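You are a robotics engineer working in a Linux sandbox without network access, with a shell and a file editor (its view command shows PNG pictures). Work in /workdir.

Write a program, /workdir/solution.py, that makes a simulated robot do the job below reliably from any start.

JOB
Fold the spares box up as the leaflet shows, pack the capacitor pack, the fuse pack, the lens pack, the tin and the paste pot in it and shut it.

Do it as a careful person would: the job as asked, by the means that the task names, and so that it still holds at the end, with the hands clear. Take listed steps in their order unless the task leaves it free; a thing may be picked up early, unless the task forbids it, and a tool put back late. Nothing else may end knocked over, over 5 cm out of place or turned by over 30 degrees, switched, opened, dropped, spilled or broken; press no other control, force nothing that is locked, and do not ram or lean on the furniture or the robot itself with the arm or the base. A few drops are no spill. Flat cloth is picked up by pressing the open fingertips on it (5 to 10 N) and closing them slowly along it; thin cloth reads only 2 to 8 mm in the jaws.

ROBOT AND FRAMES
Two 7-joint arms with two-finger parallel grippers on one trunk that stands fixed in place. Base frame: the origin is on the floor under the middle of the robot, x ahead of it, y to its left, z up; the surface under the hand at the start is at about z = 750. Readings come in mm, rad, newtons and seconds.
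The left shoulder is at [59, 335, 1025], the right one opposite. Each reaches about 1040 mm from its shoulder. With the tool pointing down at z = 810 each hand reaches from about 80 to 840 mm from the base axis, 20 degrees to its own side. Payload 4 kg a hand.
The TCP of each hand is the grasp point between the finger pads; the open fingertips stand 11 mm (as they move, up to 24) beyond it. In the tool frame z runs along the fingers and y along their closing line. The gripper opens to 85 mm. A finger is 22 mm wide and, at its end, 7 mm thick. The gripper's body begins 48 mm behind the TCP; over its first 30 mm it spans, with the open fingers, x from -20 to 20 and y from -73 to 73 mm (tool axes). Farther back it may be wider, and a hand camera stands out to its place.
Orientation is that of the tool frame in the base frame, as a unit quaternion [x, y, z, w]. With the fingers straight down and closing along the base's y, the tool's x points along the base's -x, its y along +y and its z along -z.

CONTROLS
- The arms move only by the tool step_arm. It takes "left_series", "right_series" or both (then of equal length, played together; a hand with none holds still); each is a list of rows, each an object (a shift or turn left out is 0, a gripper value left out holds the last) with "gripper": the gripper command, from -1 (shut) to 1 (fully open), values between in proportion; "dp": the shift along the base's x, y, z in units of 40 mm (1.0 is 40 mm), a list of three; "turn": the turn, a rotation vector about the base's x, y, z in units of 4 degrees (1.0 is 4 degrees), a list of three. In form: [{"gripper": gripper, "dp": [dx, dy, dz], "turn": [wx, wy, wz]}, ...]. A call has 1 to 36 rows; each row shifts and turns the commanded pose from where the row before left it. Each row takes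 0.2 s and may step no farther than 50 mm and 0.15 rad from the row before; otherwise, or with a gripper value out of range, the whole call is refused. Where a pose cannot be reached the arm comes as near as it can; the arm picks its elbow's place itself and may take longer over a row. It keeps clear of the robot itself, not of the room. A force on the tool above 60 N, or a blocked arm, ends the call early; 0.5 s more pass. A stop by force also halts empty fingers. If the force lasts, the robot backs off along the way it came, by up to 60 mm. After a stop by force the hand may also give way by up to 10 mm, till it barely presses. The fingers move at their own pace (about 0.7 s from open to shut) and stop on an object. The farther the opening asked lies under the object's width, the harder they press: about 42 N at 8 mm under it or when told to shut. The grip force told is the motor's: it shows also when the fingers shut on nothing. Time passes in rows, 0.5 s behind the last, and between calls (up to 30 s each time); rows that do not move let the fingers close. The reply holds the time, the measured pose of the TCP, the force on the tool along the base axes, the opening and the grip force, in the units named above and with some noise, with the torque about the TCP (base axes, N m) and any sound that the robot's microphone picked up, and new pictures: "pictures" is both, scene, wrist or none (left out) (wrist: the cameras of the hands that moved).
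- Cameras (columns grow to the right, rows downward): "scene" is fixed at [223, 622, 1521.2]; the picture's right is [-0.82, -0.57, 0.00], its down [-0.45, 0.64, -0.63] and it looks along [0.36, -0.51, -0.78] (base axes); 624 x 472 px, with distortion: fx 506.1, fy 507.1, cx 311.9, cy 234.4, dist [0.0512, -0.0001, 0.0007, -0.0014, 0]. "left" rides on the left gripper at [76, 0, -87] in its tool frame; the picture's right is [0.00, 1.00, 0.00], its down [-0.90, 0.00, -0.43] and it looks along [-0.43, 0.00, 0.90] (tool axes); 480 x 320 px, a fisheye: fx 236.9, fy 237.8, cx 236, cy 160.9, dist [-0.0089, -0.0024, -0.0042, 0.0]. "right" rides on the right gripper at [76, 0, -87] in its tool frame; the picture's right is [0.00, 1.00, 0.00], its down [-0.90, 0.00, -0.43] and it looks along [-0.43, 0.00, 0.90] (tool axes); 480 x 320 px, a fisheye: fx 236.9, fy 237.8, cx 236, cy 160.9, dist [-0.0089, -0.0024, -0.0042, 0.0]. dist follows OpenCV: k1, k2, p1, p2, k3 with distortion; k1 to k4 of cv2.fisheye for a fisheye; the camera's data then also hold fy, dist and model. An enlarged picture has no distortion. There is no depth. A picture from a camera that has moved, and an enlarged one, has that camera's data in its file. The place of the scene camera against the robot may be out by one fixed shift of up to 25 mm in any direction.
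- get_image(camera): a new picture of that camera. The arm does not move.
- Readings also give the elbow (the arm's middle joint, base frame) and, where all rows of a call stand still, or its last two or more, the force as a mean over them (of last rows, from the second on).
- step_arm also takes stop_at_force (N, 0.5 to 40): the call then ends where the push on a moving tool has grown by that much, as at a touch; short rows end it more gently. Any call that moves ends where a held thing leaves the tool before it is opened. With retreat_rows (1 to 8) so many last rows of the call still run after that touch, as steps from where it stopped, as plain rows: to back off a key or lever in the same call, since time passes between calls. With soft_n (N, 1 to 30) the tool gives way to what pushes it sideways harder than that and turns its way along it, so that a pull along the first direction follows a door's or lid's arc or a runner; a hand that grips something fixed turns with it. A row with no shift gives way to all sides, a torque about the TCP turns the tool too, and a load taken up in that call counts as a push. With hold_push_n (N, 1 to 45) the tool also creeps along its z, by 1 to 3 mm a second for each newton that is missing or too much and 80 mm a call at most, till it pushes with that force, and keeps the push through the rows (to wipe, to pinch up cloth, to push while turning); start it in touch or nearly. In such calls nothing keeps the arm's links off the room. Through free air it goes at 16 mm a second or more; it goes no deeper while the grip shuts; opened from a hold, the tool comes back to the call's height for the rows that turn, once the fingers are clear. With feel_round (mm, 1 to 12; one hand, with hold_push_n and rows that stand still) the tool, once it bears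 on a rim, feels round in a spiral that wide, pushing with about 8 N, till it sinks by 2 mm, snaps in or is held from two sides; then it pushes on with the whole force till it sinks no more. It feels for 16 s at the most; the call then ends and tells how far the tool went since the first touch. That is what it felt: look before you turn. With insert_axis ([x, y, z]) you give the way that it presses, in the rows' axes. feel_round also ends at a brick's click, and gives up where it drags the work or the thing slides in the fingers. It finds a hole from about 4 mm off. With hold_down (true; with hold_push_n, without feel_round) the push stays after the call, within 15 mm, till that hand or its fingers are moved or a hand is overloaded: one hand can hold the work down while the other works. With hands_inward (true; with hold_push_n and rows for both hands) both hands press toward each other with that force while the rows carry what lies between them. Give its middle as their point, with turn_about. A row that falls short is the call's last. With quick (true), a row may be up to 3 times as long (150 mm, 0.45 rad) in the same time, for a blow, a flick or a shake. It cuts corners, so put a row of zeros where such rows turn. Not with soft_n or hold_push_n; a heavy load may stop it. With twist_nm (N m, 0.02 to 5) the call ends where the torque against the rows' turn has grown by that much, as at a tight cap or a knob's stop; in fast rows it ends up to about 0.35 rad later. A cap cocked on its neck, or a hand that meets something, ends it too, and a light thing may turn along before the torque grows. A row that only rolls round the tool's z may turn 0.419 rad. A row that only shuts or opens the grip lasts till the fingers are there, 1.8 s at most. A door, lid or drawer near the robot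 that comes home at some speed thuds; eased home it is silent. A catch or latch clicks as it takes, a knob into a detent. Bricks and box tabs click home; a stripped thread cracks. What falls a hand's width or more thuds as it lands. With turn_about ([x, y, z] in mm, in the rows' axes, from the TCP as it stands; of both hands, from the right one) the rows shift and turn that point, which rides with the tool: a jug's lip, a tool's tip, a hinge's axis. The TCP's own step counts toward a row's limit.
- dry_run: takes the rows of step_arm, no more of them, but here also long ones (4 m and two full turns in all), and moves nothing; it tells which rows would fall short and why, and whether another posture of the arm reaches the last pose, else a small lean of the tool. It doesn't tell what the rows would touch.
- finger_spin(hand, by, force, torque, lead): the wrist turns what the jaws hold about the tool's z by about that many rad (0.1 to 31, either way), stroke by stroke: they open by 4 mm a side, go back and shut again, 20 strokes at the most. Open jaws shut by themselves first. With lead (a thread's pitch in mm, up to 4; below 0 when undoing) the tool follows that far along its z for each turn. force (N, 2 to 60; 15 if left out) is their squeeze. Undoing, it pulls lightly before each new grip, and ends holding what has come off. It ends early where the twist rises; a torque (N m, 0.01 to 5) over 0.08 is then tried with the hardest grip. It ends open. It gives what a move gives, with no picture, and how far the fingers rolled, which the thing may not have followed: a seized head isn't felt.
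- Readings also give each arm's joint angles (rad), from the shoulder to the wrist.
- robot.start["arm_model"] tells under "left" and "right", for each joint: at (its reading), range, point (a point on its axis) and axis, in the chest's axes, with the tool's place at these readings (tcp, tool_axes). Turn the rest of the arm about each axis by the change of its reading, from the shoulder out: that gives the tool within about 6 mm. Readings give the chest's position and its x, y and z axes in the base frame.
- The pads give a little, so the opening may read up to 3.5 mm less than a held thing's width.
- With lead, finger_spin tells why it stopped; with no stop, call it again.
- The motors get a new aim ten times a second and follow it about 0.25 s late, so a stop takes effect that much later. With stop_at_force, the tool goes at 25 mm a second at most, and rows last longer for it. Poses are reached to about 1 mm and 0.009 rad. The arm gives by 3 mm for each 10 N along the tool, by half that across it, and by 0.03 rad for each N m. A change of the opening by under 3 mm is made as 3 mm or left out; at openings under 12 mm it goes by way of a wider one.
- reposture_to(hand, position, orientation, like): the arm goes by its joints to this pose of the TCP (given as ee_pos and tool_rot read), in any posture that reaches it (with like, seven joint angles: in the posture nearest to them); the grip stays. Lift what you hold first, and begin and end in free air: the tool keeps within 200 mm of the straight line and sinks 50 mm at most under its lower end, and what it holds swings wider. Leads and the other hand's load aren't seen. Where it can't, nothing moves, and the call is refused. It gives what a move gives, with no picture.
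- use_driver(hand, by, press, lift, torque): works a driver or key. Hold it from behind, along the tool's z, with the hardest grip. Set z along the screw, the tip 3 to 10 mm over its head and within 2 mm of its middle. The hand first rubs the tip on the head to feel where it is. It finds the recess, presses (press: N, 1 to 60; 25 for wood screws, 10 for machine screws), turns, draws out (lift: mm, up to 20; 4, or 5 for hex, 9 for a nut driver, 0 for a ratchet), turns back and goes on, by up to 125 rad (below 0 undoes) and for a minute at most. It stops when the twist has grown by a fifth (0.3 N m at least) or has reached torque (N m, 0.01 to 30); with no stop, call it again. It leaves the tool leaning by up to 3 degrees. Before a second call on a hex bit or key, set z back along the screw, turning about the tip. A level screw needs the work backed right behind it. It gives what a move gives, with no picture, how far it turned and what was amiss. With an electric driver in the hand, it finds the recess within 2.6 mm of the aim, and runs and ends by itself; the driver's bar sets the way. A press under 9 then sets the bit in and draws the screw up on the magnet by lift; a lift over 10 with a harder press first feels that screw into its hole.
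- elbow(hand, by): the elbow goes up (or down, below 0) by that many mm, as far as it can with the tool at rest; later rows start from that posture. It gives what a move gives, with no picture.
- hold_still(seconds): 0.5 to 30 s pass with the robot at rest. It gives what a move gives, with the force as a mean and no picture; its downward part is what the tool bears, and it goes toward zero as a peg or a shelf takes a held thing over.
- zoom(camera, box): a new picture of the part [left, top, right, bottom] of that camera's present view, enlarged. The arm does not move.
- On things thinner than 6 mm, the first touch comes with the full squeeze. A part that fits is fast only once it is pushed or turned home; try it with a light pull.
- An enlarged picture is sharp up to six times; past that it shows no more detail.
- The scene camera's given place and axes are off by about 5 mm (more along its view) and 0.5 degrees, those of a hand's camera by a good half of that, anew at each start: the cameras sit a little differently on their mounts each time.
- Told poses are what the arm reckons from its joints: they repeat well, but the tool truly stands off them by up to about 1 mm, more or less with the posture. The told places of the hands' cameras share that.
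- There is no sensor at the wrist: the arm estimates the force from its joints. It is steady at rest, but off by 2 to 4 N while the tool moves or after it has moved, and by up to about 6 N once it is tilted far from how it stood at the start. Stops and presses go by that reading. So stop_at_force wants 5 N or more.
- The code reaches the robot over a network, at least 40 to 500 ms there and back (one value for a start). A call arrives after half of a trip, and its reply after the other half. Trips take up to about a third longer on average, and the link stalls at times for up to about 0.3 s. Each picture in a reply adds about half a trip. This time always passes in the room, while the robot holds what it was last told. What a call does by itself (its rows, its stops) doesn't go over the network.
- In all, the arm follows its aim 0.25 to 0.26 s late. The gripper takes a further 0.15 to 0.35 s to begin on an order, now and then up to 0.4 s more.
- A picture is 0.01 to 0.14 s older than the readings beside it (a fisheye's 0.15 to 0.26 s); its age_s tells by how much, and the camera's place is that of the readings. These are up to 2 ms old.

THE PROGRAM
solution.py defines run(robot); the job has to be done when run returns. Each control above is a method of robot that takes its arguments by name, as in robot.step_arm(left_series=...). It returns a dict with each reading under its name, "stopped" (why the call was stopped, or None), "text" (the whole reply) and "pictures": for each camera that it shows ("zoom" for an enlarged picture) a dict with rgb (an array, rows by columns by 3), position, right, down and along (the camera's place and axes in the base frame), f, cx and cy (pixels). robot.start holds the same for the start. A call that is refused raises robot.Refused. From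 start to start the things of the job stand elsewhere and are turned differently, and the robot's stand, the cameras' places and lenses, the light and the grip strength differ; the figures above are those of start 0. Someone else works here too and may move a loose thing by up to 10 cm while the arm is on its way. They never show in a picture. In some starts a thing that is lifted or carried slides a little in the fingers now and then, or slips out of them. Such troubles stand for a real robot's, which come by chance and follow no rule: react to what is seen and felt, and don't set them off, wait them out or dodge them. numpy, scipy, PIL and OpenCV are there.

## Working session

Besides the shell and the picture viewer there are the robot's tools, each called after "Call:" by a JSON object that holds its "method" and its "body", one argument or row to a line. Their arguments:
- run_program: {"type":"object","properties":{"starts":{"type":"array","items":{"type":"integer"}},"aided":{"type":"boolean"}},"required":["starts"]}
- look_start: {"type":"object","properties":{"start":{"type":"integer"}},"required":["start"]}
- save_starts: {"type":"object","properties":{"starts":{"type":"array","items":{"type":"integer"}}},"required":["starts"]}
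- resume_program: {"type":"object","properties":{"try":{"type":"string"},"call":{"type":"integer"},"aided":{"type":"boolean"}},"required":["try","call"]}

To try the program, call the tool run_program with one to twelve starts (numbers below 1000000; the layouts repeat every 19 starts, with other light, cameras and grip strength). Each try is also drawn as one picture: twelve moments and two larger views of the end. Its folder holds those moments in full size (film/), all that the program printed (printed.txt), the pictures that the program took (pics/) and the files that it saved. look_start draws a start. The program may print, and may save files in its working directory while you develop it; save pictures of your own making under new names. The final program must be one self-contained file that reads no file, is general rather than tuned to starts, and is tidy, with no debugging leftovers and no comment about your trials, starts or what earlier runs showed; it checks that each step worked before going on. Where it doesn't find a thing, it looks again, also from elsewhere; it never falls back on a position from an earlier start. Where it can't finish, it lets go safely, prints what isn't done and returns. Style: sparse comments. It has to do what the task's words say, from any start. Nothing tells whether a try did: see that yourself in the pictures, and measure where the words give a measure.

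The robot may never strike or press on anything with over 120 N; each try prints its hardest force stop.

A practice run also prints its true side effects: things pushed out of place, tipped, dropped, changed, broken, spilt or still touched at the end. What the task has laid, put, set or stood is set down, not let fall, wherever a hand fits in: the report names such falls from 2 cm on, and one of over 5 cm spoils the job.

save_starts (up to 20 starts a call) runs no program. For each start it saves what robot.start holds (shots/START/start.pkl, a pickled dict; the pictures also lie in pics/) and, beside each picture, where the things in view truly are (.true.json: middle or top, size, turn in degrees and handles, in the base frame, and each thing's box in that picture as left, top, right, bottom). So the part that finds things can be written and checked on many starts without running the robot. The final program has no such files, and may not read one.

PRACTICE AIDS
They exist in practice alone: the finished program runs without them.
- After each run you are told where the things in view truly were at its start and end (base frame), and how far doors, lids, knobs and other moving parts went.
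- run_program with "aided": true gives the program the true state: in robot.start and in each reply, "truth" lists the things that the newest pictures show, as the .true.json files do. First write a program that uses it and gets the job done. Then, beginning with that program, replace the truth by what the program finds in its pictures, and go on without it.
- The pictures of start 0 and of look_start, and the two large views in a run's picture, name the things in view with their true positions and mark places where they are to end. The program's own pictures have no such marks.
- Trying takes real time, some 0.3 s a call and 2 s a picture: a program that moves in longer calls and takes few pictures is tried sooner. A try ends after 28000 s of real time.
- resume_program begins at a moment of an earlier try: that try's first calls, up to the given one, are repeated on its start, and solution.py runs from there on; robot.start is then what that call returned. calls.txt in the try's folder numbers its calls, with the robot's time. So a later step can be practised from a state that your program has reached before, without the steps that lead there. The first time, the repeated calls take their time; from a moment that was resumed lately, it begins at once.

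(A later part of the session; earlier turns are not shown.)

```bash
cd /workdir && cat src/dev.py src/plan.py src/things.py; cat tmp/lv.py; cat tmp/res.py; ls runs | tail -8; ls runs/042* | head -30
```

```text
# ======== DEV ========
import pickle, time as _time, traceback
np.set_printoptions(precision=1,suppress=True,linewidth=250)
TRUTH={}; FRESH=set(); DUMP=[]; STATE={}
LOG=open('log.txt','w'); OUT=open('out.txt','w')
def say(*a):
    t=' '.join(str(x) for x in a); OUT.write(t+'\n'); OUT.flush(); LOG.write('## '+t+'\n'); LOG.flush()
def _name(n):
    n=n.replace('spares box ','').replace('lid wing','wing').replace('lid flap','flap'); w=n.split(' ',1)
    return (w[1],-1 if w[0]=='left' else 1) if w[0] in('left','right') else n
def _sh(n): return ''.join(x[0] for x in n.split()) if isinstance(n,str) else ''.join(x[0] for x in n[0].split())+'-+'[n[1]>0]
def _note(r):
    if r.get('pictures'):
        for t in r.get('truth') or []: TRUTH[_name(t['name'])]=t; FRESH.add(_name(t['name']))
_take=Arms.take
def _take2(self,r):
    _take(self,r); _note(r); STATE['calls']=STATE.get('calls',0)+1
    extra=[l for l in r['text'].split('\n') if not re.match(r'(time|left_|right_|chest|stops so|(left|right) joints allow)',l) and 'changed by as much' not in l and 'picture' not in l.lower() and l not in('taken','') and not l.endswith('can: row 1')]
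    if extra: say('  note c%d t%.0f:'%(STATE['calls'],self.reading['time']),extra)
    J=STATE.get('job'); F=J.frame if J else WORLD
    LOG.write('c%d t%.1f '%(STATE['calls'],self.reading['time'])+' | '.join('%s w%.1f F%s j%s'%(F.local(self.measured(h)[:3]),self.opening(h),self.force(h)@F.axes,np.round(np.degrees(self.reading[h+'_joint angles'])).astype(int)) for h in HANDS)+'\n'); LOG.flush()
    return r
Arms.take=_take2
def true_frame():
    a,b=[],[]
    for n in FRESH:
        if n=='spares box': a.append((0,0)); b.append(TRUTH[n]['centre'][:2])
        elif n in PANELS and PANELS[n][0]=='base': a.append(PANELS[n][1]); b.append(TRUTH[n]['pivot'][:2])
    if 'spares box' not in FRESH: return None
    t=TRUTH['spares box']; a,b=np.array(a,float),np.array(b,float); A,B=a-a.mean(0),b-b.mean(0); yaw=t['yaw']
    if t['tilt']>3:
        c=np.array(t['centre'][:2])-turn_z(yaw).apply([0,71.5*(1-cos(t['tilt']))+0,0])[:2]
        return Frame(*c,yaw)
    if len(a)>2: yaw+=np.clip(wrap(np.degrees(np.arctan2((A[:,0]*B[:,1]-A[:,1]*B[:,0]).sum(),(A*B).sum()))-yaw),-.5,.5)
    return Frame(*(b.mean(0)-turn_z(yaw).apply([*a.mean(0),0])[:2]),yaw)
def true_angles():
    d={n:TRUTH[n]['now'] for n in TRUTH if 'now' in TRUTH[n]}
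    if 'spares box' in TRUTH and TRUTH['spares box']['tilt']>3: d['base']=TRUTH['spares box']['tilt']
    return d
_fit=fit
def fit(*a,**k):
    r=_fit(*a,**k); STATE.setdefault('shares',[]).append(r[2]); return r
_alook=Arms.look
def _alook2(self,hand):
    p,poses=_alook(self,hand)
    STATE.setdefault('shots',[]).append((hand,STATE['calls'],{k:v for k,v in p.items() if k!='rgb'},poses)); return p,poses
Arms.look=_alook2
def _wrap_look(name):
    old=getattr(Bench,name)
    def new(self,*a,**k):
        FRESH.clear(); STATE['shares']=[]; STATE['shots']=[]; prior=(self.frame,dict(self.angles)); t0=_time.process_time(); doubts=list(self.doubts)
        try: return old(self,*a,**k)
        finally:
            T=true_frame(); ta=true_angles()
            err='err %s %.1f'%(T.local(self.frame.origin)[:2],wrap(self.frame.yaw-T.yaw)) if T else ''
            mv='mv %s %.1f'%(prior[0].local(self.frame.origin)[:2],wrap(self.frame.yaw-prior[0].yaw))
            an=' '.join('%s %.0f%s'%(_sh(n),self.angles.get(n,0),'/%.0f'%ta[n] if n in ta and (n in FRESH or n=='base') else '') for n in PANELS if abs(self.angles.get(n,0)-STATE.get('shown',{}).get(n,0))>4 or (n in FRESH and n in ta and abs(ta[n]-self.angles.get(n,0))>5))
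            STATE['shown']=dict(self.angles)
            say('   #%d c%d %s q%s %s %s %s (%.1fs)'%(len(DUMP),STATE.get('calls',0),''.join(s[0][0] for s in STATE['shots'])[:3],','.join('%.2f'%q for q in STATE['shares']),mv,err,an,_time.process_time()-t0))
            fr=lambda F:F and (*F.origin[:2],F.yaw)
            DUMP.append(dict(step=STATE.get('step'),shots=STATE['shots'],prior=(fr(prior[0]),prior[1]),post=(fr(self.frame),dict(self.angles)),true=(fr(T),ta),holder=self.holder,doubts=doubts,
                truth={n:TRUTH[n] for n in FRESH},cams={h:dict(vars(c)) for h,c in self.cameras.items()}))
            pickle.dump(DUMP,open('looks.pkl','wb'))
            if self.room and not STATE.get('room'): STATE['room']=1; pickle.dump(vars(self.room),open('room.pkl','wb'))
    setattr(Bench,name,new)
for _n in ('locate','find_box'): _wrap_look(_n)
_move=Arms.move
def _move2(self,ways,*a,**k):
    n=max(len(w) for w in ways.values()); prev=dict(self.goal); worst=(1e9,); reach=(1e9,)
    for i in range(n):
        nxt={h:(unwind(h,ways[h][min(i,len(ways[h])-1)]) if h in ways else prev[h]) for h in HANDS}
        far=max(np.abs(nxt[h]-prev[h])[:6].max() for h in HANDS)
        for t in np.linspace(0,1,int(far/25)+2)[1:] if far>8 or i==n-1 else ():
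            ps={h:prev[h]+t*(nxt[h]-prev[h]) for h in HANDS}
            worst=min(worst,(clearance(ps),i)); reach=min(reach,*[(ease(h,ps[h]),h,i) for h in ways])
        if far>8: prev=nxt
    if worst[0]<STATE.get('cl',3): say('  CLEAR %.0f at %d of %d'%(*worst,n),traceback.extract_stack()[-4].name,traceback.extract_stack()[-4].lineno)
    if reach[0]<STATE.get('cl',3): say('  EASE %.0f %s at %d of %d'%(*reach,n),traceback.extract_stack()[-4].name,traceback.extract_stack()[-4].lineno)
    return _move(self,ways,*a,**k)
Arms.move=_move2
_notice=Job.notice; ITEMS=[]
def _notice2(self,views):
    before=dict(self.places); res={n:max((spot(v,n) for v in views),key=lambda f:f[0]) for n in THINGS}; _notice(self,views); out=[]
    for n,(q,f) in res.items():
        t=TRUTH.get(n) if n in FRESH else None
        if q>0.3 or t: out.append('%s %.2f %s'%(n[:3],q,('%.0f,%.0f'%tuple(f.origin[:2]-t['centre'][:2]) if t else 'at%.0f,%.0f'%tuple(self.frame.local(f.origin)[:2])) if q>0.3 else ''))
    say('   i%d c%d'%(len(ITEMS),STATE.get('calls',0)),' | '.join(out))
    ITEMS.append(dict(shots=STATE['shots'][-len(views):],truth={n:TRUTH[n] for n in FRESH},cams={h:dict(vars(c)) for h,c in self.cameras.items()})); pickle.dump(ITEMS,open('items.pkl','wb')); FRESH.clear()
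Job.notice=_notice2
_elbow=Arms.raise_elbow
def _elbow2(self,hand):
    d=lambda:np.linalg.norm(posture(hand,self.goal[hand])[1]-self.reading[hand+'_elbow']); a=d(); _elbow(self,hand)
    if a>55: LOG.write('## elbow %s %.0f->%.0f off %.1f\n'%(hand,a,d(),np.linalg.norm(tcp_of(self.goal[hand])-self.reading[hand+'_ee_pos'])))
    if a>55 and d()>45: say('  ELBOW c%d %s %.0f->%.0f'%(STATE.get('calls',0),hand,a,d()))
Arms.raise_elbow=_elbow2
_persist=Job.persist; SAVED={}
def _persist2(self,step):
    STATE['job']=self; index=STATE['index']=STATE.get('index',-1)+1
    if index<STATE.get('from',0): return
    if 'restore' in STATE:
        d=STATE.pop('restore'); self.arms.goal=d.pop('goal'); self.frame=Frame(*d.pop('frame')); self.places={n:Frame(*f) for n,f in d.pop('places').items()}
        for h,c in d.pop('cams').items(): vars(self.cameras[h]).update(c)
        self.room=Room.__new__(Room); vars(self.room).update(d.pop('room')); STATE['calls']=d.pop('calls'); vars(self).update(d)
        for H in (HOLD_FROM_BACK,HOLD_FROM_FRONT,HOLD_WALL_TOP):
            if self.held_at is not None and np.allclose(H,self.held_at): self.held_at=H
    fr=lambda F:(*F.origin[:2],F.yaw)
    SAVED[index]=dict(goal=dict(self.arms.goal),frame=fr(self.frame),places={n:fr(f) for n,f in self.places.items()},cams={h:dict(vars(c)) for h,c in self.cameras.items()},calls=STATE.get('calls',0),angles=dict(self.angles),holder=self.holder,held_at=self.held_at)
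    pickle.dump(SAVED,open('saved.pkl','wb'))
    nm=step.func.__name__+str(list(step.args)) if isinstance(step,partial) else step.__name__; STATE['step']=nm
    def logged():
        say('%s s%d c%d t%.0f at %s %.0f'%(nm,index,STATE.get('calls',0),self.arms.reading['time'],self.frame.origin[:2].round(),self.frame.yaw))
        try: step()
        except Trouble as e:
            say('  TROUBLE c%d:'%STATE.get('calls',0),str(e)[:100]); raise
    return _persist(self,logged)
Job.persist=_persist2
_recover=Job.recover
def _recover2(self):
    try: _recover(self)
    except Trouble as e:
        say('  TROUBLE in recover c%d:'%STATE.get('calls',0),str(e)[:100]); raise
Job.recover=_recover2


# ---------------------------------------------------------------- where to work

RIM = np.vstack([points[::2] for name, (points, _) in OUTLINES.items() if name != 'base']) * [1, 1, 0]
MIDDLE = np.array([0.0, 60.0, 0.0])
FINGER_SPOTS = np.array([(-172, 0, 0), (172, 0, 0), (-160, 214, 0), (160, 214, 0), (0, 315, 0), (0, -180, 0), (-125, -154, 0)], float)
WRIST_SPOTS = {LEFT: [(-150, 214), (150, 214), (0, 370), (-140, 100), (140, 100), (-165, 0)],
               RIGHT: [(-140, -100), (140, -100), (0, -190), (60, 30), (-60, 30)]}


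def distance_between(a, b):
    return np.abs(a.world(RIM) - b.world(RIM)).max()


def site_merit(room, origins, yaw):
    """The margin, in mm, of reach and of free table that the folding has at each origin."""
    def place(spots):
        return origins[..., None, :2] + np.asarray(spots)[:, :2] @ turn_z(yaw).as_matrix()[:2, :2].T

    free = np.minimum(2 * room.free[cells_of(place(FINGER_SPOTS))].min(axis=-1) + 15, 1.5 * room.gap[cells_of(place(RIM))].min(axis=-1))
    reach = np.inf
    for hand in HANDS:
        spots = place(WRIST_SPOTS[hand])
        span = np.linalg.norm(spots - SHOULDER[hand][:2], axis=-1)
        reach = np.minimum(reach, np.min([680 - span, span - 255, np.linalg.norm(spots, axis=-1) - 280], axis=(0, -1)))
    far_side = np.max([680 - np.linalg.norm(place([(165, 0)])[..., 0, :] - SHOULDER[h][:2], axis=-1) for h in HANDS], axis=0)
    return np.min([reach, far_side, free], axis=0)


def best_site(room):
    origins = np.stack(np.meshgrid(np.arange(380, 640, 5.0), np.arange(-40, 340, 5.0)), axis=-1).reshape(-1, 2)
    merits = {yaw: site_merit(room, origins, yaw) for yaw in range(-40, 1, 5)}
    yaw = max(merits, key=lambda yaw: merits[yaw].max())
    return Frame(*origins[merits[yaw].argmax()], yaw)


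def slide_way(room, start, end):
    """Frames that take the blank from start to end, turning it where it has most room."""
    def about(middle, yaw):
        return Frame(*(middle - turn_z(yaw).apply(MIDDLE))[:2], yaw)

    a, b, turn = start.world(MIDDLE), end.world(MIDDLE), wrap(end.yaw - start.yaw)
    best = (np.inf, None)
    for dx, dy, (early, late) in itertools.product(range(-90, 91, 15), range(-90, 121, 15), ((0, 0), (0.2, 0), (0, 0.2), (0.2, 0.2))):
        via = (a + b) / 2 + [dx, dy, 0]
        stations = [(a, 0), (via, early * turn), (via, (1 - late) * turn), (b, turn)]
        way = [about(p + t * (q - p), start.yaw + u + t * (v - u))
               for (p, u), (q, v), count in zip(stations, stations[1:], (4, 12, 4)) for t in np.arange(1, count + 1) / count]
        squeeze = sum(np.sum(np.maximum(0, 18 - room.gap[cells_of(f.world(RIM))]) ** 2) for f in way) / 30
        cost = squeeze + 0.2 * (np.linalg.norm(via - a) + np.linalg.norm(b - via))
        if cost < best[0]:
            best = (cost, way)
    return best[1]


# ---------------------------------------------------------------- the things to pack

# name: width, length and height; its place in the box; the hue and least strength of its colour, in the plane of tints
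THINGS = {
    'capacitor pack': ((34, 52, 26), (-32, 31), (-127, 0.24)),
    'fuse pack': ((26, 42, 20), (-53, -27), (78, 0.45)),
    'lens pack': ((28, 40, 22), (0, -27), (150, 0.15)),
    'tin': ((34, 34, 20), (34, 31), None),
    'paste pot': ((30, 30, 24), (53, -27), (5, 0.3)),
}
UNDER_THINGS = 3.5
STEP = 1.5
PATCH = STEP * (np.arange(-25, 26)[:, None] + 1j * np.arange(-25, 26))


def is_round(name):
    return THINGS[name][0][0] == THINGS[name][0][1]


def outside(name, offsets):
    """How far points lie outside a thing; they are complex numbers in its own frame, whose x runs along it."""
    width, length, _ = THINGS[name][0]
    if is_round(name):
        return np.abs(offsets) - width / 2
    return np.maximum(np.abs(offsets.real) - length / 2, np.abs(offsets.imag) - width / 2)


def mean_over(image, weights):
    return fftconvolve(image, weights / np.abs(weights).sum(), 'same').real


def frame_scores(name, tint):
    """By bearing, how well each place shows the coloured frame that the label leaves of the thing's top."""
    (width, length, _), _, (hue, strength) = THINGS[name]
    colour = ramp(np.abs(wrap(np.angle(tint, deg=True) - hue)), 38, 22) * ramp(np.abs(tint), strength, strength + 0.25)
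    scores = {}
    for yaw in range(0, 180, 12 if is_round(name) else 6):
        own = PATCH * np.exp(-1j * np.radians(yaw))
        beyond = outside(name, own)
        label = np.maximum(np.abs(own.real) - 0.4 * length, np.abs(own.imag) - 0.27 * width)
        parts = ((1, ramp(beyond, 0.5, -1) * ramp(label, 0.5, 2.5)), (-0.8, ramp(label, 0, -1)), (-0.4, ramp(beyond, 1, 2.5) * ramp(beyond, 7, 5)))
        scores[yaw] = fftconvolve(colour, sum(weight * part / part.sum() for weight, part in parts), 'same')
    return scores


def ring_scores(name, tint, light):
    """How well the edges round each place form a ring of the thing's size about something colourless."""
    level = np.log(light + 10)
    slope = np.gradient(level, axis=0) + 1j * np.gradient(level, axis=1)
    ring = np.exp(-(outside(name, PATCH) / 1.5) ** 2 - 2j * np.angle(PATCH))
    colourless = mean_over(np.abs(tint), np.abs(outside(name, PATCH) + 5) < 2) < 0.3
    return {0: colourless * (1.5 * mean_over(slope ** 2 / (np.abs(slope) ** 2 + 0.025 ** 2), ring) - 0.45)}


def spot(view, name):
    """How well the thing is seen, from 0 to 1, and its frame."""
    span = np.arange(-300, 300, STEP)
    grid = np.stack(np.meshgrid(view.position[0] + span, view.position[1] + span, TABLE + UNDER_THINGS + THINGS[name][0][2], indexing='ij'), axis=-1)[:, :, 0]
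    pixels = view.project(grid)
    tint = sample(view.red, pixels) + 1j * sample(view.yellow, pixels)
    scores = frame_scores(name, tint) if THINGS[name][2] else ring_scores(name, tint, sample(view.light, pixels))
    seen = mean_over(sample(view.clear, pixels), outside(name, PATCH) < 2) > 0.85
    yaw = max(scores, key=lambda yaw: (scores[yaw] * seen).max())
    best = np.unravel_index((scores[yaw] * seen).argmax(), seen.shape)
    return scores[yaw][best] * seen[best], Frame(*grid[best][:2], yaw)
import os,sys,pickle,glob; os.makedirs('/workdir/tmp/m',exist_ok=True); os.chdir('/workdir')
for _f in ('core','see','plan','things'): exec(open(f'src/{_f}.py').read())
np.set_printoptions(precision=1,suppress=True,linewidth=200)
def rundir(run,start): return glob.glob('runs/%03d_start%d'%(run,start))[0]
def views_of(d,L):
    C={}
    for h,v in L['cams'].items(): C[h]=Camera(h); vars(C[h]).update(v)
    return [View({**p,'rgb':cv2.imread(pic(d,h,p))[...,::-1]},poses,C[h]) for h,c,p,poses in L['shots']]
import json,functools
@functools.cache
def _index(d,h): return [(f[:-4]+'png',json.load(open(f))) for f in sorted(glob.glob(f'{d}/pics/*_{h}.json'))]
def pic(d,h,p): return min(_index(d,h),key=lambda e:np.abs(np.subtract(e[1]['position'],p['position'])).sum()+abs(e[1].get('age_s',0)-p.get('age_s',0))*10)[0]
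def load(run,start,name='looks'):
    d=rundir(run,start); return d,pickle.load(open(f'{d}/{name}.pkl','rb'))
def overlay(v,frame,angles,reach=3,z=1.6):
    im=np.clip(v.rgb[...,::-1]*(0.6+0.4*v.clear[...,None]),0,255).astype(np.uint8); im=cv2.resize(im,None,fx=z,fy=z,interpolation=cv2.INTER_CUBIC)
    pl=placements(frame,angles); P=lambda q:(((q+.5)*z-.5)*16).astype(np.int32)
    for n,(p,_) in OUTLINES.items(): cv2.polylines(im,[P(v.project(carry(pl[n],p)))],True,(255,0,0),1,cv2.LINE_AA,4)
    for n,e in v.edges(pl,reach)[0].items():
        for q in e[2]: cv2.circle(im,tuple(int(a) for a in P(q)),24,(0,255,0),-1,cv2.LINE_AA,4)
    return im
def grid(ims,cols=2):
    while len(ims)%cols: ims.append(ims[0]*0)
    cv2.imwrite('tmp/a.png',np.vstack([np.hstack(ims[i:i+cols]) for i in range(0,len(ims),cols)]))
if __name__=='__main__':
    ims=[]
    for a in sys.argv[1:]:
        run,start,i,*k=a.split(':'); d,D=load(int(run),int(start)); L=D[int(i)]
        for v in views_of(d,L)[:2]:
            if k and k[0]=='c': ims.append(cv2.resize(np.uint8(np.dstack([v.card*255]*3)),None,fx=1.6,fy=1.6))
            elif k and k[0]=='r': ims.append(cv2.resize(np.uint8(v.rgb[...,::-1].clip(0,255)),None,fx=1.6,fy=1.6,interpolation=cv2.INTER_CUBIC))
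            else: f,an=L['true' if k and k[0]=='t' else 'post']; ims.append(overlay(v,Frame(*f),an))
    grid(ims)
# res.py run start step -> exp/resume.py
import sys,pickle,base64,zlib,glob,numpy as np
run,start,step=map(int,sys.argv[1:4]); d='/workdir/runs/%03d_start%d'%(run,start)
s=pickle.load(open(d+'/saved.pkl','rb'))[step]; s['room']=pickle.load(open(d+'/room.pkl','rb'))
open('/workdir/exp/resume.py','w').write("import base64,zlib\nSTATE['from']=%d; STATE['restore']=pickle.loads(zlib.decompress(base64.b64decode(%r)))\n"%(step,base64.b64encode(zlib.compress(pickle.dumps(s)))))
print('call',s['calls'])
041_start9
042_start0
042_start12
042_start16
042_start5
042_start9
043_start9
sol_042.py
runs/042_start0:
calls.txt
film
film.png
items.pkl
log.txt
looks.pkl
out.txt
pics
printed.txt
room.pkl
saved.pkl
solution.py

runs/042_start12:
calls.txt
film
film.png
items.pkl
log.txt
looks.pkl
out.txt
pics
printed.txt
room.pkl
saved.pkl
solution.py

runs/042_start16:
calls.txt
```

```bash
cd /workdir; cat exp/r1.py; cat tmp/mock.py | head -80
```

```text
def run(robot):
    A=Arms(robot)
    def J(h): return np.degrees(A.reading[h+'_joint angles']).round()
    def rp(h,s,flip,tag):
        s=unwind(h,s); q=posture(h,s)[0]
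        if flip: q=q*[1,1,1,1,1,-1,1]+[0,0,0,0,-180*np.sign(q[4]),0,-180*np.sign(q[6])]
        t=A.reading['time']; a=J(h)
        try:
            r=A.take(robot.reposture_to(hand=h,position=list(tcp_of(s)),orientation=list(rotation_of(s).as_quat()),like=list(np.radians(q))))
            A.goal[h]=s; print(tag,a,'->',J(h),'like',q.round(),'dt %.1f'%(A.reading['time']-t),'off',A.measured(h)[:6]-s[:6],'elb %.0f'%np.linalg.norm(posture(h,s)[1]-A.reading[h+'_elbow']),r['stopped'])
        except robot.Refused as e: print(tag,a,'like',q.round(),'REFUSED',str(e)[:200])
    A.move({h:[moved(A.goal[h],opening=0)] for h in HANDS})
    rp(RIGHT,A.goal[RIGHT],0,'same'); rp(LEFT,A.goal[LEFT],0,'sameL')
    A.travel({LEFT:PARKED[LEFT],RIGHT:pose((480,-100,TABLE+200),-30)},150)
    rp(RIGHT,A.goal[RIGHT],0,'reset')
    rp(RIGHT,A.goal[RIGHT],1,'flip direct')
    rp(RIGHT,A.goal[RIGHT],0,'unflip direct')
    for lean in (30,45,58):
        s=pose((680,-100,TABLE+200),-30,lean*heading(200)); A.go(RIGHT,s)
        rp(RIGHT,s,1,'flip lean %d'%lean)
        if J(RIGHT)[5]<0: break
    A.go(RIGHT,pose((520,-100,TABLE+200),-30)); print(J(RIGHT))
    rp(RIGHT,s,0,'unflip to leaning')
    A.go(RIGHT,pose((520,-100,TABLE+200),-30)); print(J(RIGHT))
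    rp(RIGHT,pose((480,0,TABLE+100),120),0,'far')
import sys,os,json,glob,pickle
os.makedirs('/workdir/tmp/m',exist_ok=True); os.chdir('/workdir/tmp/m'); sys.path.insert(0,'/workdir')
import solution as S, numpy as np, cv2
from scipy.spatial.transform import Rotation as R
class Mock:
    def __init__(s,start):
        s.start=start; s.r={k:v for k,v in start.items() if k!='pictures'}; s.r['text']=''; s.r['stopped']=None
    def step_arm(s,**k):
        s.r=dict(s.r)
        for h in S.HANDS:
            rows=k.get(h+'_series',[])
            for row in rows:
                assert np.linalg.norm(row['dp'])*40<=50 and np.linalg.norm(row['turn'])*4<=8.59,row
                s.r[h+'_ee_pos']=np.array(s.r[h+'_ee_pos'])+40*np.array(row['dp'])
                s.r[h+'_tool_rot']=(R.from_rotvec(np.radians(4*np.array(row['turn'])))*R.from_quat(s.r[h+'_tool_rot'])).as_quat()
                s.r[h+'_grip_width']=max(getattr(s,'w',1.0) if h=='right' else 1.0,(row['gripper']+1)*42.5)
            if rows: n=len(rows)
        s.r['time']+=0.2*n+0.8; return s.r
    class Refused(Exception): pass
    def elbow(s,hand,by): return s.r
    def hold_still(s,seconds): s.r['time']+=seconds; return s.r
PACK,CARRY=S.Job.pack,S.Job.carry_in
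def setup(n):
    T={}
    for f in glob.glob(f'/workdir/shots/{n}/pics/*.true.json'):
        for t in json.load(open(f))['things']: T[t['name']]=t
    rooms=sorted(f for f in glob.glob('/workdir/runs/*/room.pkl') if int(f.split('start')[1].split('/')[0])%19==n)
    def find(self):
        b=T['spares box']; self.frame=S.Frame(*b['centre'][:2],b['yaw'])
        self.arms.look=lambda h:({},{}); S.Camera.balance=S.Camera.find_heel=lambda *a:None; S.View=lambda *a:None; self.survey()
        d=pickle.load(open(rooms[-1],'rb')) if rooms else {}
        self.room=S.Room.__new__(S.Room)
        if d.get('gap') is not None: vars(self.room).update(d); return
        X,Y=np.meshgrid(S.MAP_X,S.MAP_Y,indexing='ij'); self.room.far=700
        self.room.gap=np.minimum(730-X,np.min([np.hypot(X-T[k]['centre'][0],Y-T[k]['centre'][1])-45 for k in S.THINGS],axis=0)); self.room.free=np.minimum(X-260,self.room.gap)
    packed=set()
    def notice(self,views):
        for k in S.THINGS: self.places[k]=S.Frame(*self.frame.world((*S.THINGS[k][1],0))[:2],self.frame.yaw+90) if k in packed else S.Frame(*T[k]['centre'][:2],T[k]['yaw'])
    S.Job.notice=notice
    def pack(self,name):
        self.arms.robot.w=S.THINGS[name][0][0]; PACK(self,name); self.arms.robot.w=1
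    def carry_in(self,name,lean):
        CARRY(self,name,lean); packed.add(name)
        if lean: S.say('  lean',lean)
    S.Job.pack=pack; S.Job.carry_in=carry_in; S.Arms.raise_elbow=lambda *a:None; S.STATE['index']=-1
    S.Job.find_box=find; find.__name__='find_box'
    S.Job.locate=lambda self,*a,**k:setattr(self,'doubts',[])
    def press(self,hand,target,n): self.go(hand,S.moved(target,10*S.UP),target); self.holder=hand; self.held_at=target
    S.Job.press=press
    return Mock(pickle.load(open(f'/workdir/shots/{n}/start.pkl','rb')))
if __name__=='__main__':
  for n in map(int,sys.argv[1:]):
    lines=[]; S.say=lambda *a:lines.append(' '.join(map(str,a))); S.STATE['cl']=int(os.environ.get('CL',3))
    m=setup(n); S.run(m); step=''
    print('==',n,'t%.0f'%m.r['time'],[l.split(' at ')[1] for l in lines if l.startswith('fold_ear')][:1])
    for l in lines:
        if not l.startswith(' '): step=l.split(' s')[0]
        elif 'find_box' not in step or 'EASE' not in l: print('  ',step,l)
```

```bash
cd /workdir && cat runs/042_start0/out.txt | cut -c1-220
```

```text
new s0 c0 t0 at [0. 0.] 0
  note c2 t3: ['left hand out of reach, approached as far as the arm can: row 1']
  note c3 t5: ['right hand out of reach, approached as far as the arm can: row 1']
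  ELBOW c3 right 92->69
  note c5 t10: ['right hand out of reach, approached as far as the arm can: row 1']
  note c14 t24: ['left hand out of reach, approached as far as the arm can: row 1']
  ELBOW c14 left 96->81
  note c15 t25: ['right hand out of reach, approached as far as the arm can: row 1']
  ELBOW c15 right 79->67
   #0 c18 lrl q0.97 mv [536.7 203.2] -25.5 err [ 0.1 -1.6] 0.4  (1.6s)
raise_side[1] s1 c18 t26 at [537. 203.] -26
   #1 c22 rl q0.98 mv [0.1 1.3] 0.0 err [ 0.1 -0.3] 0.5  (0.1s)
   #2 c41 l q0.96,0.97 mv [ 0.  -0.5] -0.1 err [-0.4 -1. ] 0.3 s- 94/94 fe- -42/-40 be- -40/-40 (0.3s)
slide_to_site s2 c41 t70 at [537. 204.] -26
   #3 c46 l q0.94 mv [-1. -0.] -0.1 err [-1.4 -1. ] 0.2  (0.1s)
   #4 c54 l q0.94 mv [-1.7  0.7] 0.1 err [-1.7 -1. ] -0.0 s- 90/90 (0.1s)
raise_side[2] s3 c54 t100 at [459. 161.] -20
   #5 c58 rl q0.96 mv [ 1.6 -0.6] 0.1 err [-0.1 -1.6] 0.0  (0.2s)
   #6 c76 l q0.99,1.00 mv [-0.7 -0.2] 0.3 err [ 0.2 -2.3] 0.3 s+ 94/94 fe+ -42 be+ -40/-41 (0.3s)
fold_ear[1, -1] s4 c76 t143 at [459. 160.] -20
  note c80 t161: ['left hand out of reach, approached as far as the arm can: row 1']
  note c81 t162: ['right hand out of reach, approached as far as the arm can: row 1']
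   #7 c84 lr q0.93 mv [-0.3  1.1] -0.1 err [-0.1 -1.2] 0.2  (0.2s)
   #8 c92 r q1.00,1.00 mv [ 0.9 -0. ] -0.1 err [ 0.8 -1.2] 0.1 s+ 87/85 fe+ 83/80 (0.3s)
fold_ear[-1, -1] s5 c92 t178 at [460. 161.] -20
   #9 c95 r q0.94 mv [-1.2  0.9] -0.0 err [-0.4 -0.4] 0.1  (0.1s)
   #10 c100 r q0.89,0.89 mv [-0.  0.] 0.0 err [-0.8 -0.5] 0.1 fe- 83/84 (0.3s)
lift_front s6 c100 t194 at [459. 162.] -20
   #11 c103 r q0.93 mv [ 0.3 -0.2] 0.1 err [-0.5 -0.7] 0.2  (0.1s)
   #12 c113 r q0.90,0.94 mv [ 1.6 -0.5] 0.3 err [ 0.3 -1.2] 0.3 fw 21/0 (0.3s)
curl_front s7 c113 t215 at [461. 161.] -19
   #13 c116 r q0.92 mv [-0.   0.7] 0.2 err [ 0.3 -0.5] 0.5 fw 9/0 wt -8/1 iw -7 (0.1s)
   #14 c130 r q0.70,0.96 mv [-0.6 -1.7] 0.2 err [-0.7 -2.3] 0.7 fw -0/2 wt -0/1 iw -0/1 s- 94/92 s+ 92/92 (0.3s)
  TROUBLE c130: the front wall did not curl over
  note c136 t267: ['right hand out of reach, approached as far as the arm can: row 1']
  note c145 t281: ['right hand out of reach, approached as far as the arm can: row 1']
   #15 c148 lrl q0.93 mv [0.9 0.4] -0.3 err [ 0.3 -1.8] 0.4  (1.3s)
curl_front s7 c148 t282 at [461. 160.] -19
  note c150 t294: ['right hand out of reach, approached as far as the arm can: row 1']
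   #16 c153 lr q0.76 mv [-0.3  0.9] -0.0 err [-0.1 -1. ] 0.3  (0.2s)
   #17 c170 r q0.94,0.93 mv [ 0.3 -0.1] -0.0 err [-0.1 -1. ] 0.2 fw 49/48 wt 57/46 iw 32/54 fe+ 80/88 (0.3s)
lock_front s8 c170 t330 at [461. 161.] -19
   #18 c173 r q0.95 mv [ 1.2 -1.6] -0.1 err [ 1.1 -2.6] 0.2 wt 61/46 iw 35/54 fe+ 80/88 (0.1s)
   #19 c184 r q0.95,0.96 mv [-0.3  1.5] 0.2 err [ 0.6 -1. ] 0.5 fw 91/90 wt 85/71 iw 95/107 fe+ 85/90 (0.3s)
seat_tabs s9 c184 t353 at [462. 161.] -19
   #20 c189 rl q0.95 mv [-0.5  0.4] -0.2 err [ 0.1 -0.6] 0.3 wt 85/72 iw 95/107 (0.2s)
  note c191 t364: ['heard: click, click']
fold_ear[-1, 1] s10 c193 t366 at [462. 161.] -19
   #21 c196 l q0.96 mv [-0.2 -0.4] 0.1 err [-0.3 -1.1] 0.4 wt 85/79 (0.1s)
   #22 c201 l q0.98,0.98 mv [-1.  -0.3] -0.2 err [-1.2 -1.6] 0.1 wt 85/79 be- 83/83 (0.3s)
fold_ear[1, 1] s11 c201 t381 at [460. 161.] -19
   #23 c204 l q0.89 mv [ 0.4 -0.4] 0.0 err [-0.8 -1.9] 0.1 wt 85/79 fe+ 83/90 (0.2s)
   #24 c209 l q0.98,0.98 mv [1.1 0.5] 0.2 err [ 0.1 -1.6] 0.2 wt 85/79 fe+ 81/90 be+ 83/84 (0.3s)
lift_back s12 c209 t396 at [462. 160.] -19
   #25 c214 rl q0.95 mv [0.7 1.7] 0.0 err [0.8 0. ] 0.3 wt 85/80 fe+ 79/90 (0.2s)
   #26 c230 l q0.89,0.89 mv [1.4 0.7] -1.8 err [ 0.1 -0.3] 0.2 wt 85/80 bw 31/31 l 6/6 fe- 79/90 be- 87/84 fe+ 79/90 be+ 87/85 (0.3s)
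fold_tuck[('wing', -1)] s13 c230 t427 at [465. 162.] -21
   #27 c235 rl q0.77 mv [-1.8  0.1] -0.4 err [-1.6  0.1] -0.4 wt 85/80 (0.2s)
   #28 c244 l q0.91,0.98 mv [1.3 0.1] 0.5 err [ 0.3 -1.1] 0.2 b 31/31 wt 85/80 (0.3s)
   #29 c247 l q0.93 mv [ 0.6 -0.2] 0.1 err [ 0.9 -1.3] 0.4 wt 85/80 (0.1s)
   #30 c259 l q0.90,0.82 mv [-0.4 -0.2] -0.3 err [-0.5 -1.8] 0.1 wt 85/80 w- 92/93 (0.4s)
fold_tuck[('wing', 1)] s14 c259 t473 at [464. 162.] -21
   #31 c262 l q1.00 mv [0.1 0. ] -0.1 err [-0.4 -1.8] -0.0 wt 85/80 (0.1s)
   #32 c274 l q0.99,0.97 mv [0.3 0.7] 0.2 err [-0.1 -1.2] 0.2 wt 85/80 w+ 92/89 (0.3s)
fold_tuck['flap'] s15 c274 t504 at [465. 162.] -21
  note c276 t510: ['left hand out of reach, approached as far as the arm can: row 1']
  ELBOW c276 left 72->46
   #33 c278 l q0.93 mv [0.2 0.7] -0.0 err [ 0.1 -0.5] 0.2 wt 85/80 (0.1s)
   #34 c289 l q0.60,0.66,0.48,0.59 mv [-0.1 -0.1] -0.0 err [ 0.  -0.5] 0.1 wt 85/79 f 29/50 (1.0s)
  TROUBLE c289: it did not stay folded
  note c295 t548: ['right hand out of reach, approached as far as the arm can: row 1']
  note c304 t562: ['left hand out of reach, approached as far as the arm can: row 1']
  note c305 t564: ['right hand out of reach, approached as far as the arm can: row 1']
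   #35 c308 lrl q0.90,0.90 mv [-0.3 -1.7] 0.2 err [-0.1 -0.7] 0.1 b 0 bw 24/26 l 5/3 f 48/50 fe+ 84/90 (1.8s)
fold_tuck['flap'] s15 c308 t565 at [464. 161.] -21
unpin_lid s16 c308 t565 at [464. 161.] -21
pack['capacitor pack'] s17 c308 t565 at [464. 161.] -21
   i0 c315 cap 0.77 -0,1 | fus 0.36 -0,3 | len 0.75 -0,0 | tin 1.01 -0,1 | pas 0.69 1,-0
   i1 c318 cap 0.83 1,2 | fus 0.49 1,3 | len 0.81 -1,0 | tin 0.97 -1,1 | pas 0.78 1,-0
   #36 c325 lr q0.78 mv [ 1.  -0.1] 0.2 err [ 0.9 -0.7] 0.4 wt 77/79 fe- 84/90 fe+ 84/90 (0.2s)
   i2 c333 cap 0.70 1,1 | fus 0.26  | len 0.31 17,34 | tin 0.23  | pas 0.33 6,30
pack['fuse pack'] s18 c333 t612 at [465. 161.] -21
   i3 c337 cap 0.00  | fus 0.84 0,1 | len 0.90 0,-2 | tin 1.00 0,-1 | pas 0.92 0,-1
   #37 c344 lr q0.80 mv [0.1 0.5] 0.2 err [ 0.8 -0.2] 0.6 wt 69/79 f 44/50 fe- 83/90 fe+ 82/90 (0.2s)
   i4 c352 cap 0.70 -1,-0 | fus 0.78 0,1 | len 0.49 1,2 | tin 0.34 1,65 | pas 0.31 -44,17
pack['lens pack'] s19 c352 t645 at [465. 161.] -20
   i5 c356 cap 0.00  | fus 0.00  | len 0.86 1,1 | tin 1.00 1,0 | pas 0.86 1,0
   #38 c363 lr q0.83 mv [ 0.6 -0.1] 0.1 err [ 1.6 -0.4] 0.6 wt 60/79 f 44/50 fe- 80/90 fe+ 83/90 (0.3s)
   i6 c371 cap 0.70 1,0 | fus 0.78 2,3 | len 0.86 1,1 | tin 0.58 92,73 | pas 0.59 2,2
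pack['tin'] s20 c371 t677 at [466. 161.] -20
   i7 c375 cap 0.00  | fus 0.00  | len 0.00  | tin 0.98 1,0 | pas 0.89 1,0
   i8 c378 cap 0.00  | fus 0.00  | len 0.00  | tin 0.97 -0,-0 | pas 0.85 1,-0
   #39 c385 lr q0.85 mv [0.1 0.4] 0.1 err [1.6 0. ] 0.7 wt 53/79 f 44/50 fe- 84/90 fe+ 82/90 (0.2s)
  EASE -0 right at 0 of 1 carry_in 1342
   i9 c393 cap 0.69 1,1 | fus 0.74 2,4 | len 0.33 25,-1 | tin 0.77 1,1 | pas 0.69 2,1
pack['paste pot'] s21 c393 t716 at [466. 161.] -20
   i10 c397 cap 0.00  | fus 0.01  | len 0.00  | tin 0.39 198,-229 | pas 0.96 1,-1
   #40 c404 lr q0.85 mv [-0.7  0.3] -0.2 err [1.  0.3] 0.5 wt 50/79 f 44/50 fe+ 84/90 (0.2s)
   i11 c412 cap 0.72 1,-0 | fus 0.79 1,-0 | len 0.83 2,1 | tin 0.85 1,0 | pas 0.89 0,0
check_packing s22 c412 t747 at [466. 162.] -20
   #41 c416 lr q0.89 mv [ 0.1 -0.4] -0.0 err [ 0.8 -0.2] 0.4 wt 44/79 fe- 81/90 fe+ 84/90 (0.2s)
   i12 c417 cap 0.69 0,-0 | fus 0.78 2,3 | len 0.85 1,1 | tin 0.91 0,0 | pas 0.87 1,0
shut_lid s23 c417 t753 at [466. 162.] -20
   #42 c421 rl q0.92 mv [-0.2  1.7] -0.3 err [0.6 1.5] 0.1 wt 43/79 fe- 84/90 fe+ 84/90 (0.2s)
   #43 c439 lr q0.86,0.89 mv [-0.1 -0.3] -0.1 err [0.4 1.2] 0.3 wt 32/81 bw 88/87 l 90/93 f 86/85 fe- 84/90 fe+ 84/90 (0.4s)
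```

```bash
cd /workdir && cat tmp/lg.sh; for s in 9 12 16 5; do echo == $s; awk '/^lift_front/,/^fold_ear\[-1, 1\]/' runs/042_start$s/out.txt | cut -c1-200; done
```

```text
#!/bin/bash
# lg.sh run start from to
grep -E '^c[0-9]+ ' /workdir/runs/$(printf %03d $1)_start$2/log.txt | awk -v a=$3 -v b=$4 '{n=substr($1,2)+0; if(n>=a&&n<=b) print}' | tr -s ' ' | sed 's/\[ /[/g' | if [ -n "$5" ]; then cat; else sed -E 's/ j\[[^]]*\]//g'; fi
== 9
lift_front s6 c101 t190 at [469.  87.] -10
   #11 c104 r q0.96 mv [-0.1  0.3] 0.1 err [-0.8 -1.1] -0.1  (0.1s)
   #12 c114 r q0.95,0.98 mv [1.4 0.6] 0.3 err [-0.4 -1. ] -0.1 fw 33/32 (0.3s)
curl_front s7 c114 t211 at [470.  88.] -10
   #13 c117 r q0.95 mv [-0.4 -0.6] 0.0 err [-0.8 -1.6] -0.1 fe- 86/78 (0.1s)
   #14 c131 r q0.98,0.98 mv [-0.3 -0.1] 0.4 err [-1.  -1.7] 0.3 fw 52/50 wt 57/56 iw 32/30 s- 92/91 s+ 92/92 fe+ 82/88 (0.2s)
lock_front s8 c131 t243 at [470.  88.] -9
   #15 c134 r q0.95 mv [ 0.4 -0.6] -0.3 err [-0.6 -2.3] -0.0 fe+ 82/88 (0.2s)
  note c139 t257: ['stopped in row 4 (right hand): the held thing left the tool; the commanded pose is now the measured one']
   #16 c146 r q0.99,0.99 mv [-0.6 -5.7] -0.8 err [-1.2 -0.7] -0.1 iw 32/50 fe+ 82/88 (0.3s)
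  TROUBLE c146: the tabs are not in their slots
  note c152 t283: ['right hand out of reach, approached as far as the arm can: row 1']
  ELBOW c152 right 74->49
  note c161 t297: ['right hand out of reach, approached as far as the arm can: row 1']
   #17 c164 lrl q0.96 mv [ 0.3 -0. ] -0.2 err [-0.9 -0.7] -0.5 iw 44/50 fe+ 82/88 (1.1s)
lock_front s8 c164 t298 at [469.  81.] -11
   #18 c169 lr q0.92 mv [ 0.8 -1.1] -0.0 err [-0.1 -1.9] -0.4 fe+ 82/88 (0.2s)
   #19 c183 r q0.96,0.95 mv [0.  1.5] 0.2 err [-0.3 -0.1] 0.1 fw 90/90 wt 85/78 iw 95/101 (0.2s)
seat_tabs s9 c183 t332 at [470.  81.] -10
  note c186 t341: ['right hand out of reach, approached as far as the arm can: row 1']
  ELBOW c186 right 227->98
   #20 c189 rl q0.92 mv [-0.4 -0. ] -0.0 err [-0.7 -0.1] 0.1 wt 85/78 iw 95/101 (0.2s)
  note c191 t345: ['heard: click, click']
fold_ear[-1, 1] s10 c192 t346 at [469.  81.] -10
== 12
lift_front s6 c100 t193 at [452. 143.] -40
   #11 c103 r q0.91 mv [ 0.1 -0.1] 0.2 err [ 0.2 -2.3] 0.3  (0.1s)
   #12 c113 r q0.98,0.98 mv [ 2.5 -0.6] 0.8 err [ 0.5 -3.6] 0.1 fw 29/25 (0.2s)
curl_front s7 c113 t214 at [453. 141.] -39
   #13 c116 r q0.89 mv [-0.2  1.3] -0.0 err [ 0.4 -2.2] 0.1  (0.1s)
   #14 c130 r q0.99,0.99 mv [ 0.  -0.6] -0.1 err [ 0.4 -2.8] -0.0 fw 52/50 wt 57/55 iw 32/30 s- 92/90 s+ 91/91 fe+ 83/88 (0.3s)
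lock_front s8 c130 t248 at [454. 142.] -39
   #15 c133 r q0.95 mv [-0.  -3.5] 0.1 err [ 0.4 -6.3] 0.1 fw 56/50 wt 52/55 iw 27/30 fe+ 83/88 (0.1s)
   #16 c144 r q0.96,0.96 mv [0.6 4.2] 0.1 err [ 0.7 -1.9] 0.2 fw 91/90 wt 85/78 iw 95/101 (0.3s)
seat_tabs s9 c144 t273 at [454. 142.] -39
  note c147 t281: ['right hand out of reach, approached as far as the arm can: row 1']
  ELBOW c147 right 72->54
   #17 c150 rl q0.93 mv [-1.4  0.2] -0.1 err [-0.7 -1.6] 0.2 wt 85/78 iw 95/101 (0.2s)
  note c152 t286: ['heard: click, click']
fold_ear[-1, 1] s10 c154 t288 at [453. 143.] -39
== 16
lift_front s6 c99 t191 at [474.  77.] -15
   #11 c102 r q0.98 mv [ 0.1 -0.3] 0.0 err [-0.3 -2. ] -0.1  (0.1s)
   #12 c112 r q0.97,0.95 mv [1.4 0.6] 0.4 err [ 0.2 -1.7] -0.0 fw 33/32 (0.2s)
curl_front s7 c112 t211 at [476.  77.] -14
   #13 c115 r q0.96 mv [-0.1 -0.6] 0.1 err [ 0.1 -2.2] 0.0  (0.2s)
   #14 c129 r q0.98,0.99 mv [-0.6  0.1] 0.3 err [-0.5 -2.1] 0.3 fw 52/51 wt 57/56 iw 32/30 s- 94/92 s+ 92/92 fe+ 83/88 (0.3s)
lock_front s8 c129 t245 at [475.  77.] -14
   #15 c132 r q0.98 mv [-0.1 -1.1] -0.3 err [-0.6 -3.3] 0.1 fe+ 82/88 (0.1s)
  note c136 t259: ['stopped in row 9 (right hand): the held thing left the tool; the commanded pose is now the measured one']
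   #16 c144 r q0.92,0.92 mv [ 0.4 -2.2] -0.1 err [-0.3 -1. ] 0.1 fw 88/90 wt 85/80 iw 95/99 (0.2s)
seat_tabs s9 c144 t270 at [474.  74.] -14
   #17 c149 rl q0.93 mv [1.3 0. ] -0.0 err [ 0.9 -0.9] 0.1 wt 85/80 (0.2s)
  note c151 t280: ['heard: click, click']
fold_ear[-1, 1] s10 c152 t281 at [476.  73.] -14
== 5
lift_front s6 c93 t168 at [444. 159.] -5
   #11 c96 r q0.98 mv [ 0.2 -0.5] -0.1 err [ 1.  -2.4] -0.1  (0.1s)
   #12 c106 r q0.95,0.95 mv [ 1.6 -0.5] 0.4 err [ 1.5 -3.1] -0.3 fw 34/31 (0.3s)
curl_front s7 c106 t186 at [445. 158.] -4
   #13 c109 r q0.95 mv [-0.2  0.1] -0.1 err [ 1.3 -3. ] -0.4  (0.1s)
   #14 c123 r q0.95,0.94 mv [-0.9 -0.3] 0.5 err [ 0.2 -3.3] 0.2 fw 53/51 wt 57/56 iw 32/29 s- 94/91 s+ 91/91 fe+ 83/88 (0.3s)
lock_front s8 c123 t218 at [444. 158.] -4
   #15 c126 r q0.99 mv [ 0.7 -1. ] -0.3 err [ 0.9 -4.3] -0.1 fe+ 83/88 (0.1s)
  note c130 t230: ['stopped in row 9 (right hand): the held thing left the tool; the commanded pose is now the measured one']
   #16 c138 r q0.93,0.92 mv [-0.4 -0.6] -0.2 err [ 0.1 -1.3] -0.0 fw 90/90 wt 85/79 iw 95/100 s- 95/91 (0.3s)
seat_tabs s9 c138 t242 at [444. 156.] -5
   #17 c143 rl q0.92 mv [ 0.4 -0.3] -0.1 err [ 0.4 -1.6] -0.1 wt 85/79 (0.2s)
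  note c145 t252: ['heard: click, click']
fold_ear[-1, 1] s10 c147 t254 at [445. 156.] -5
```

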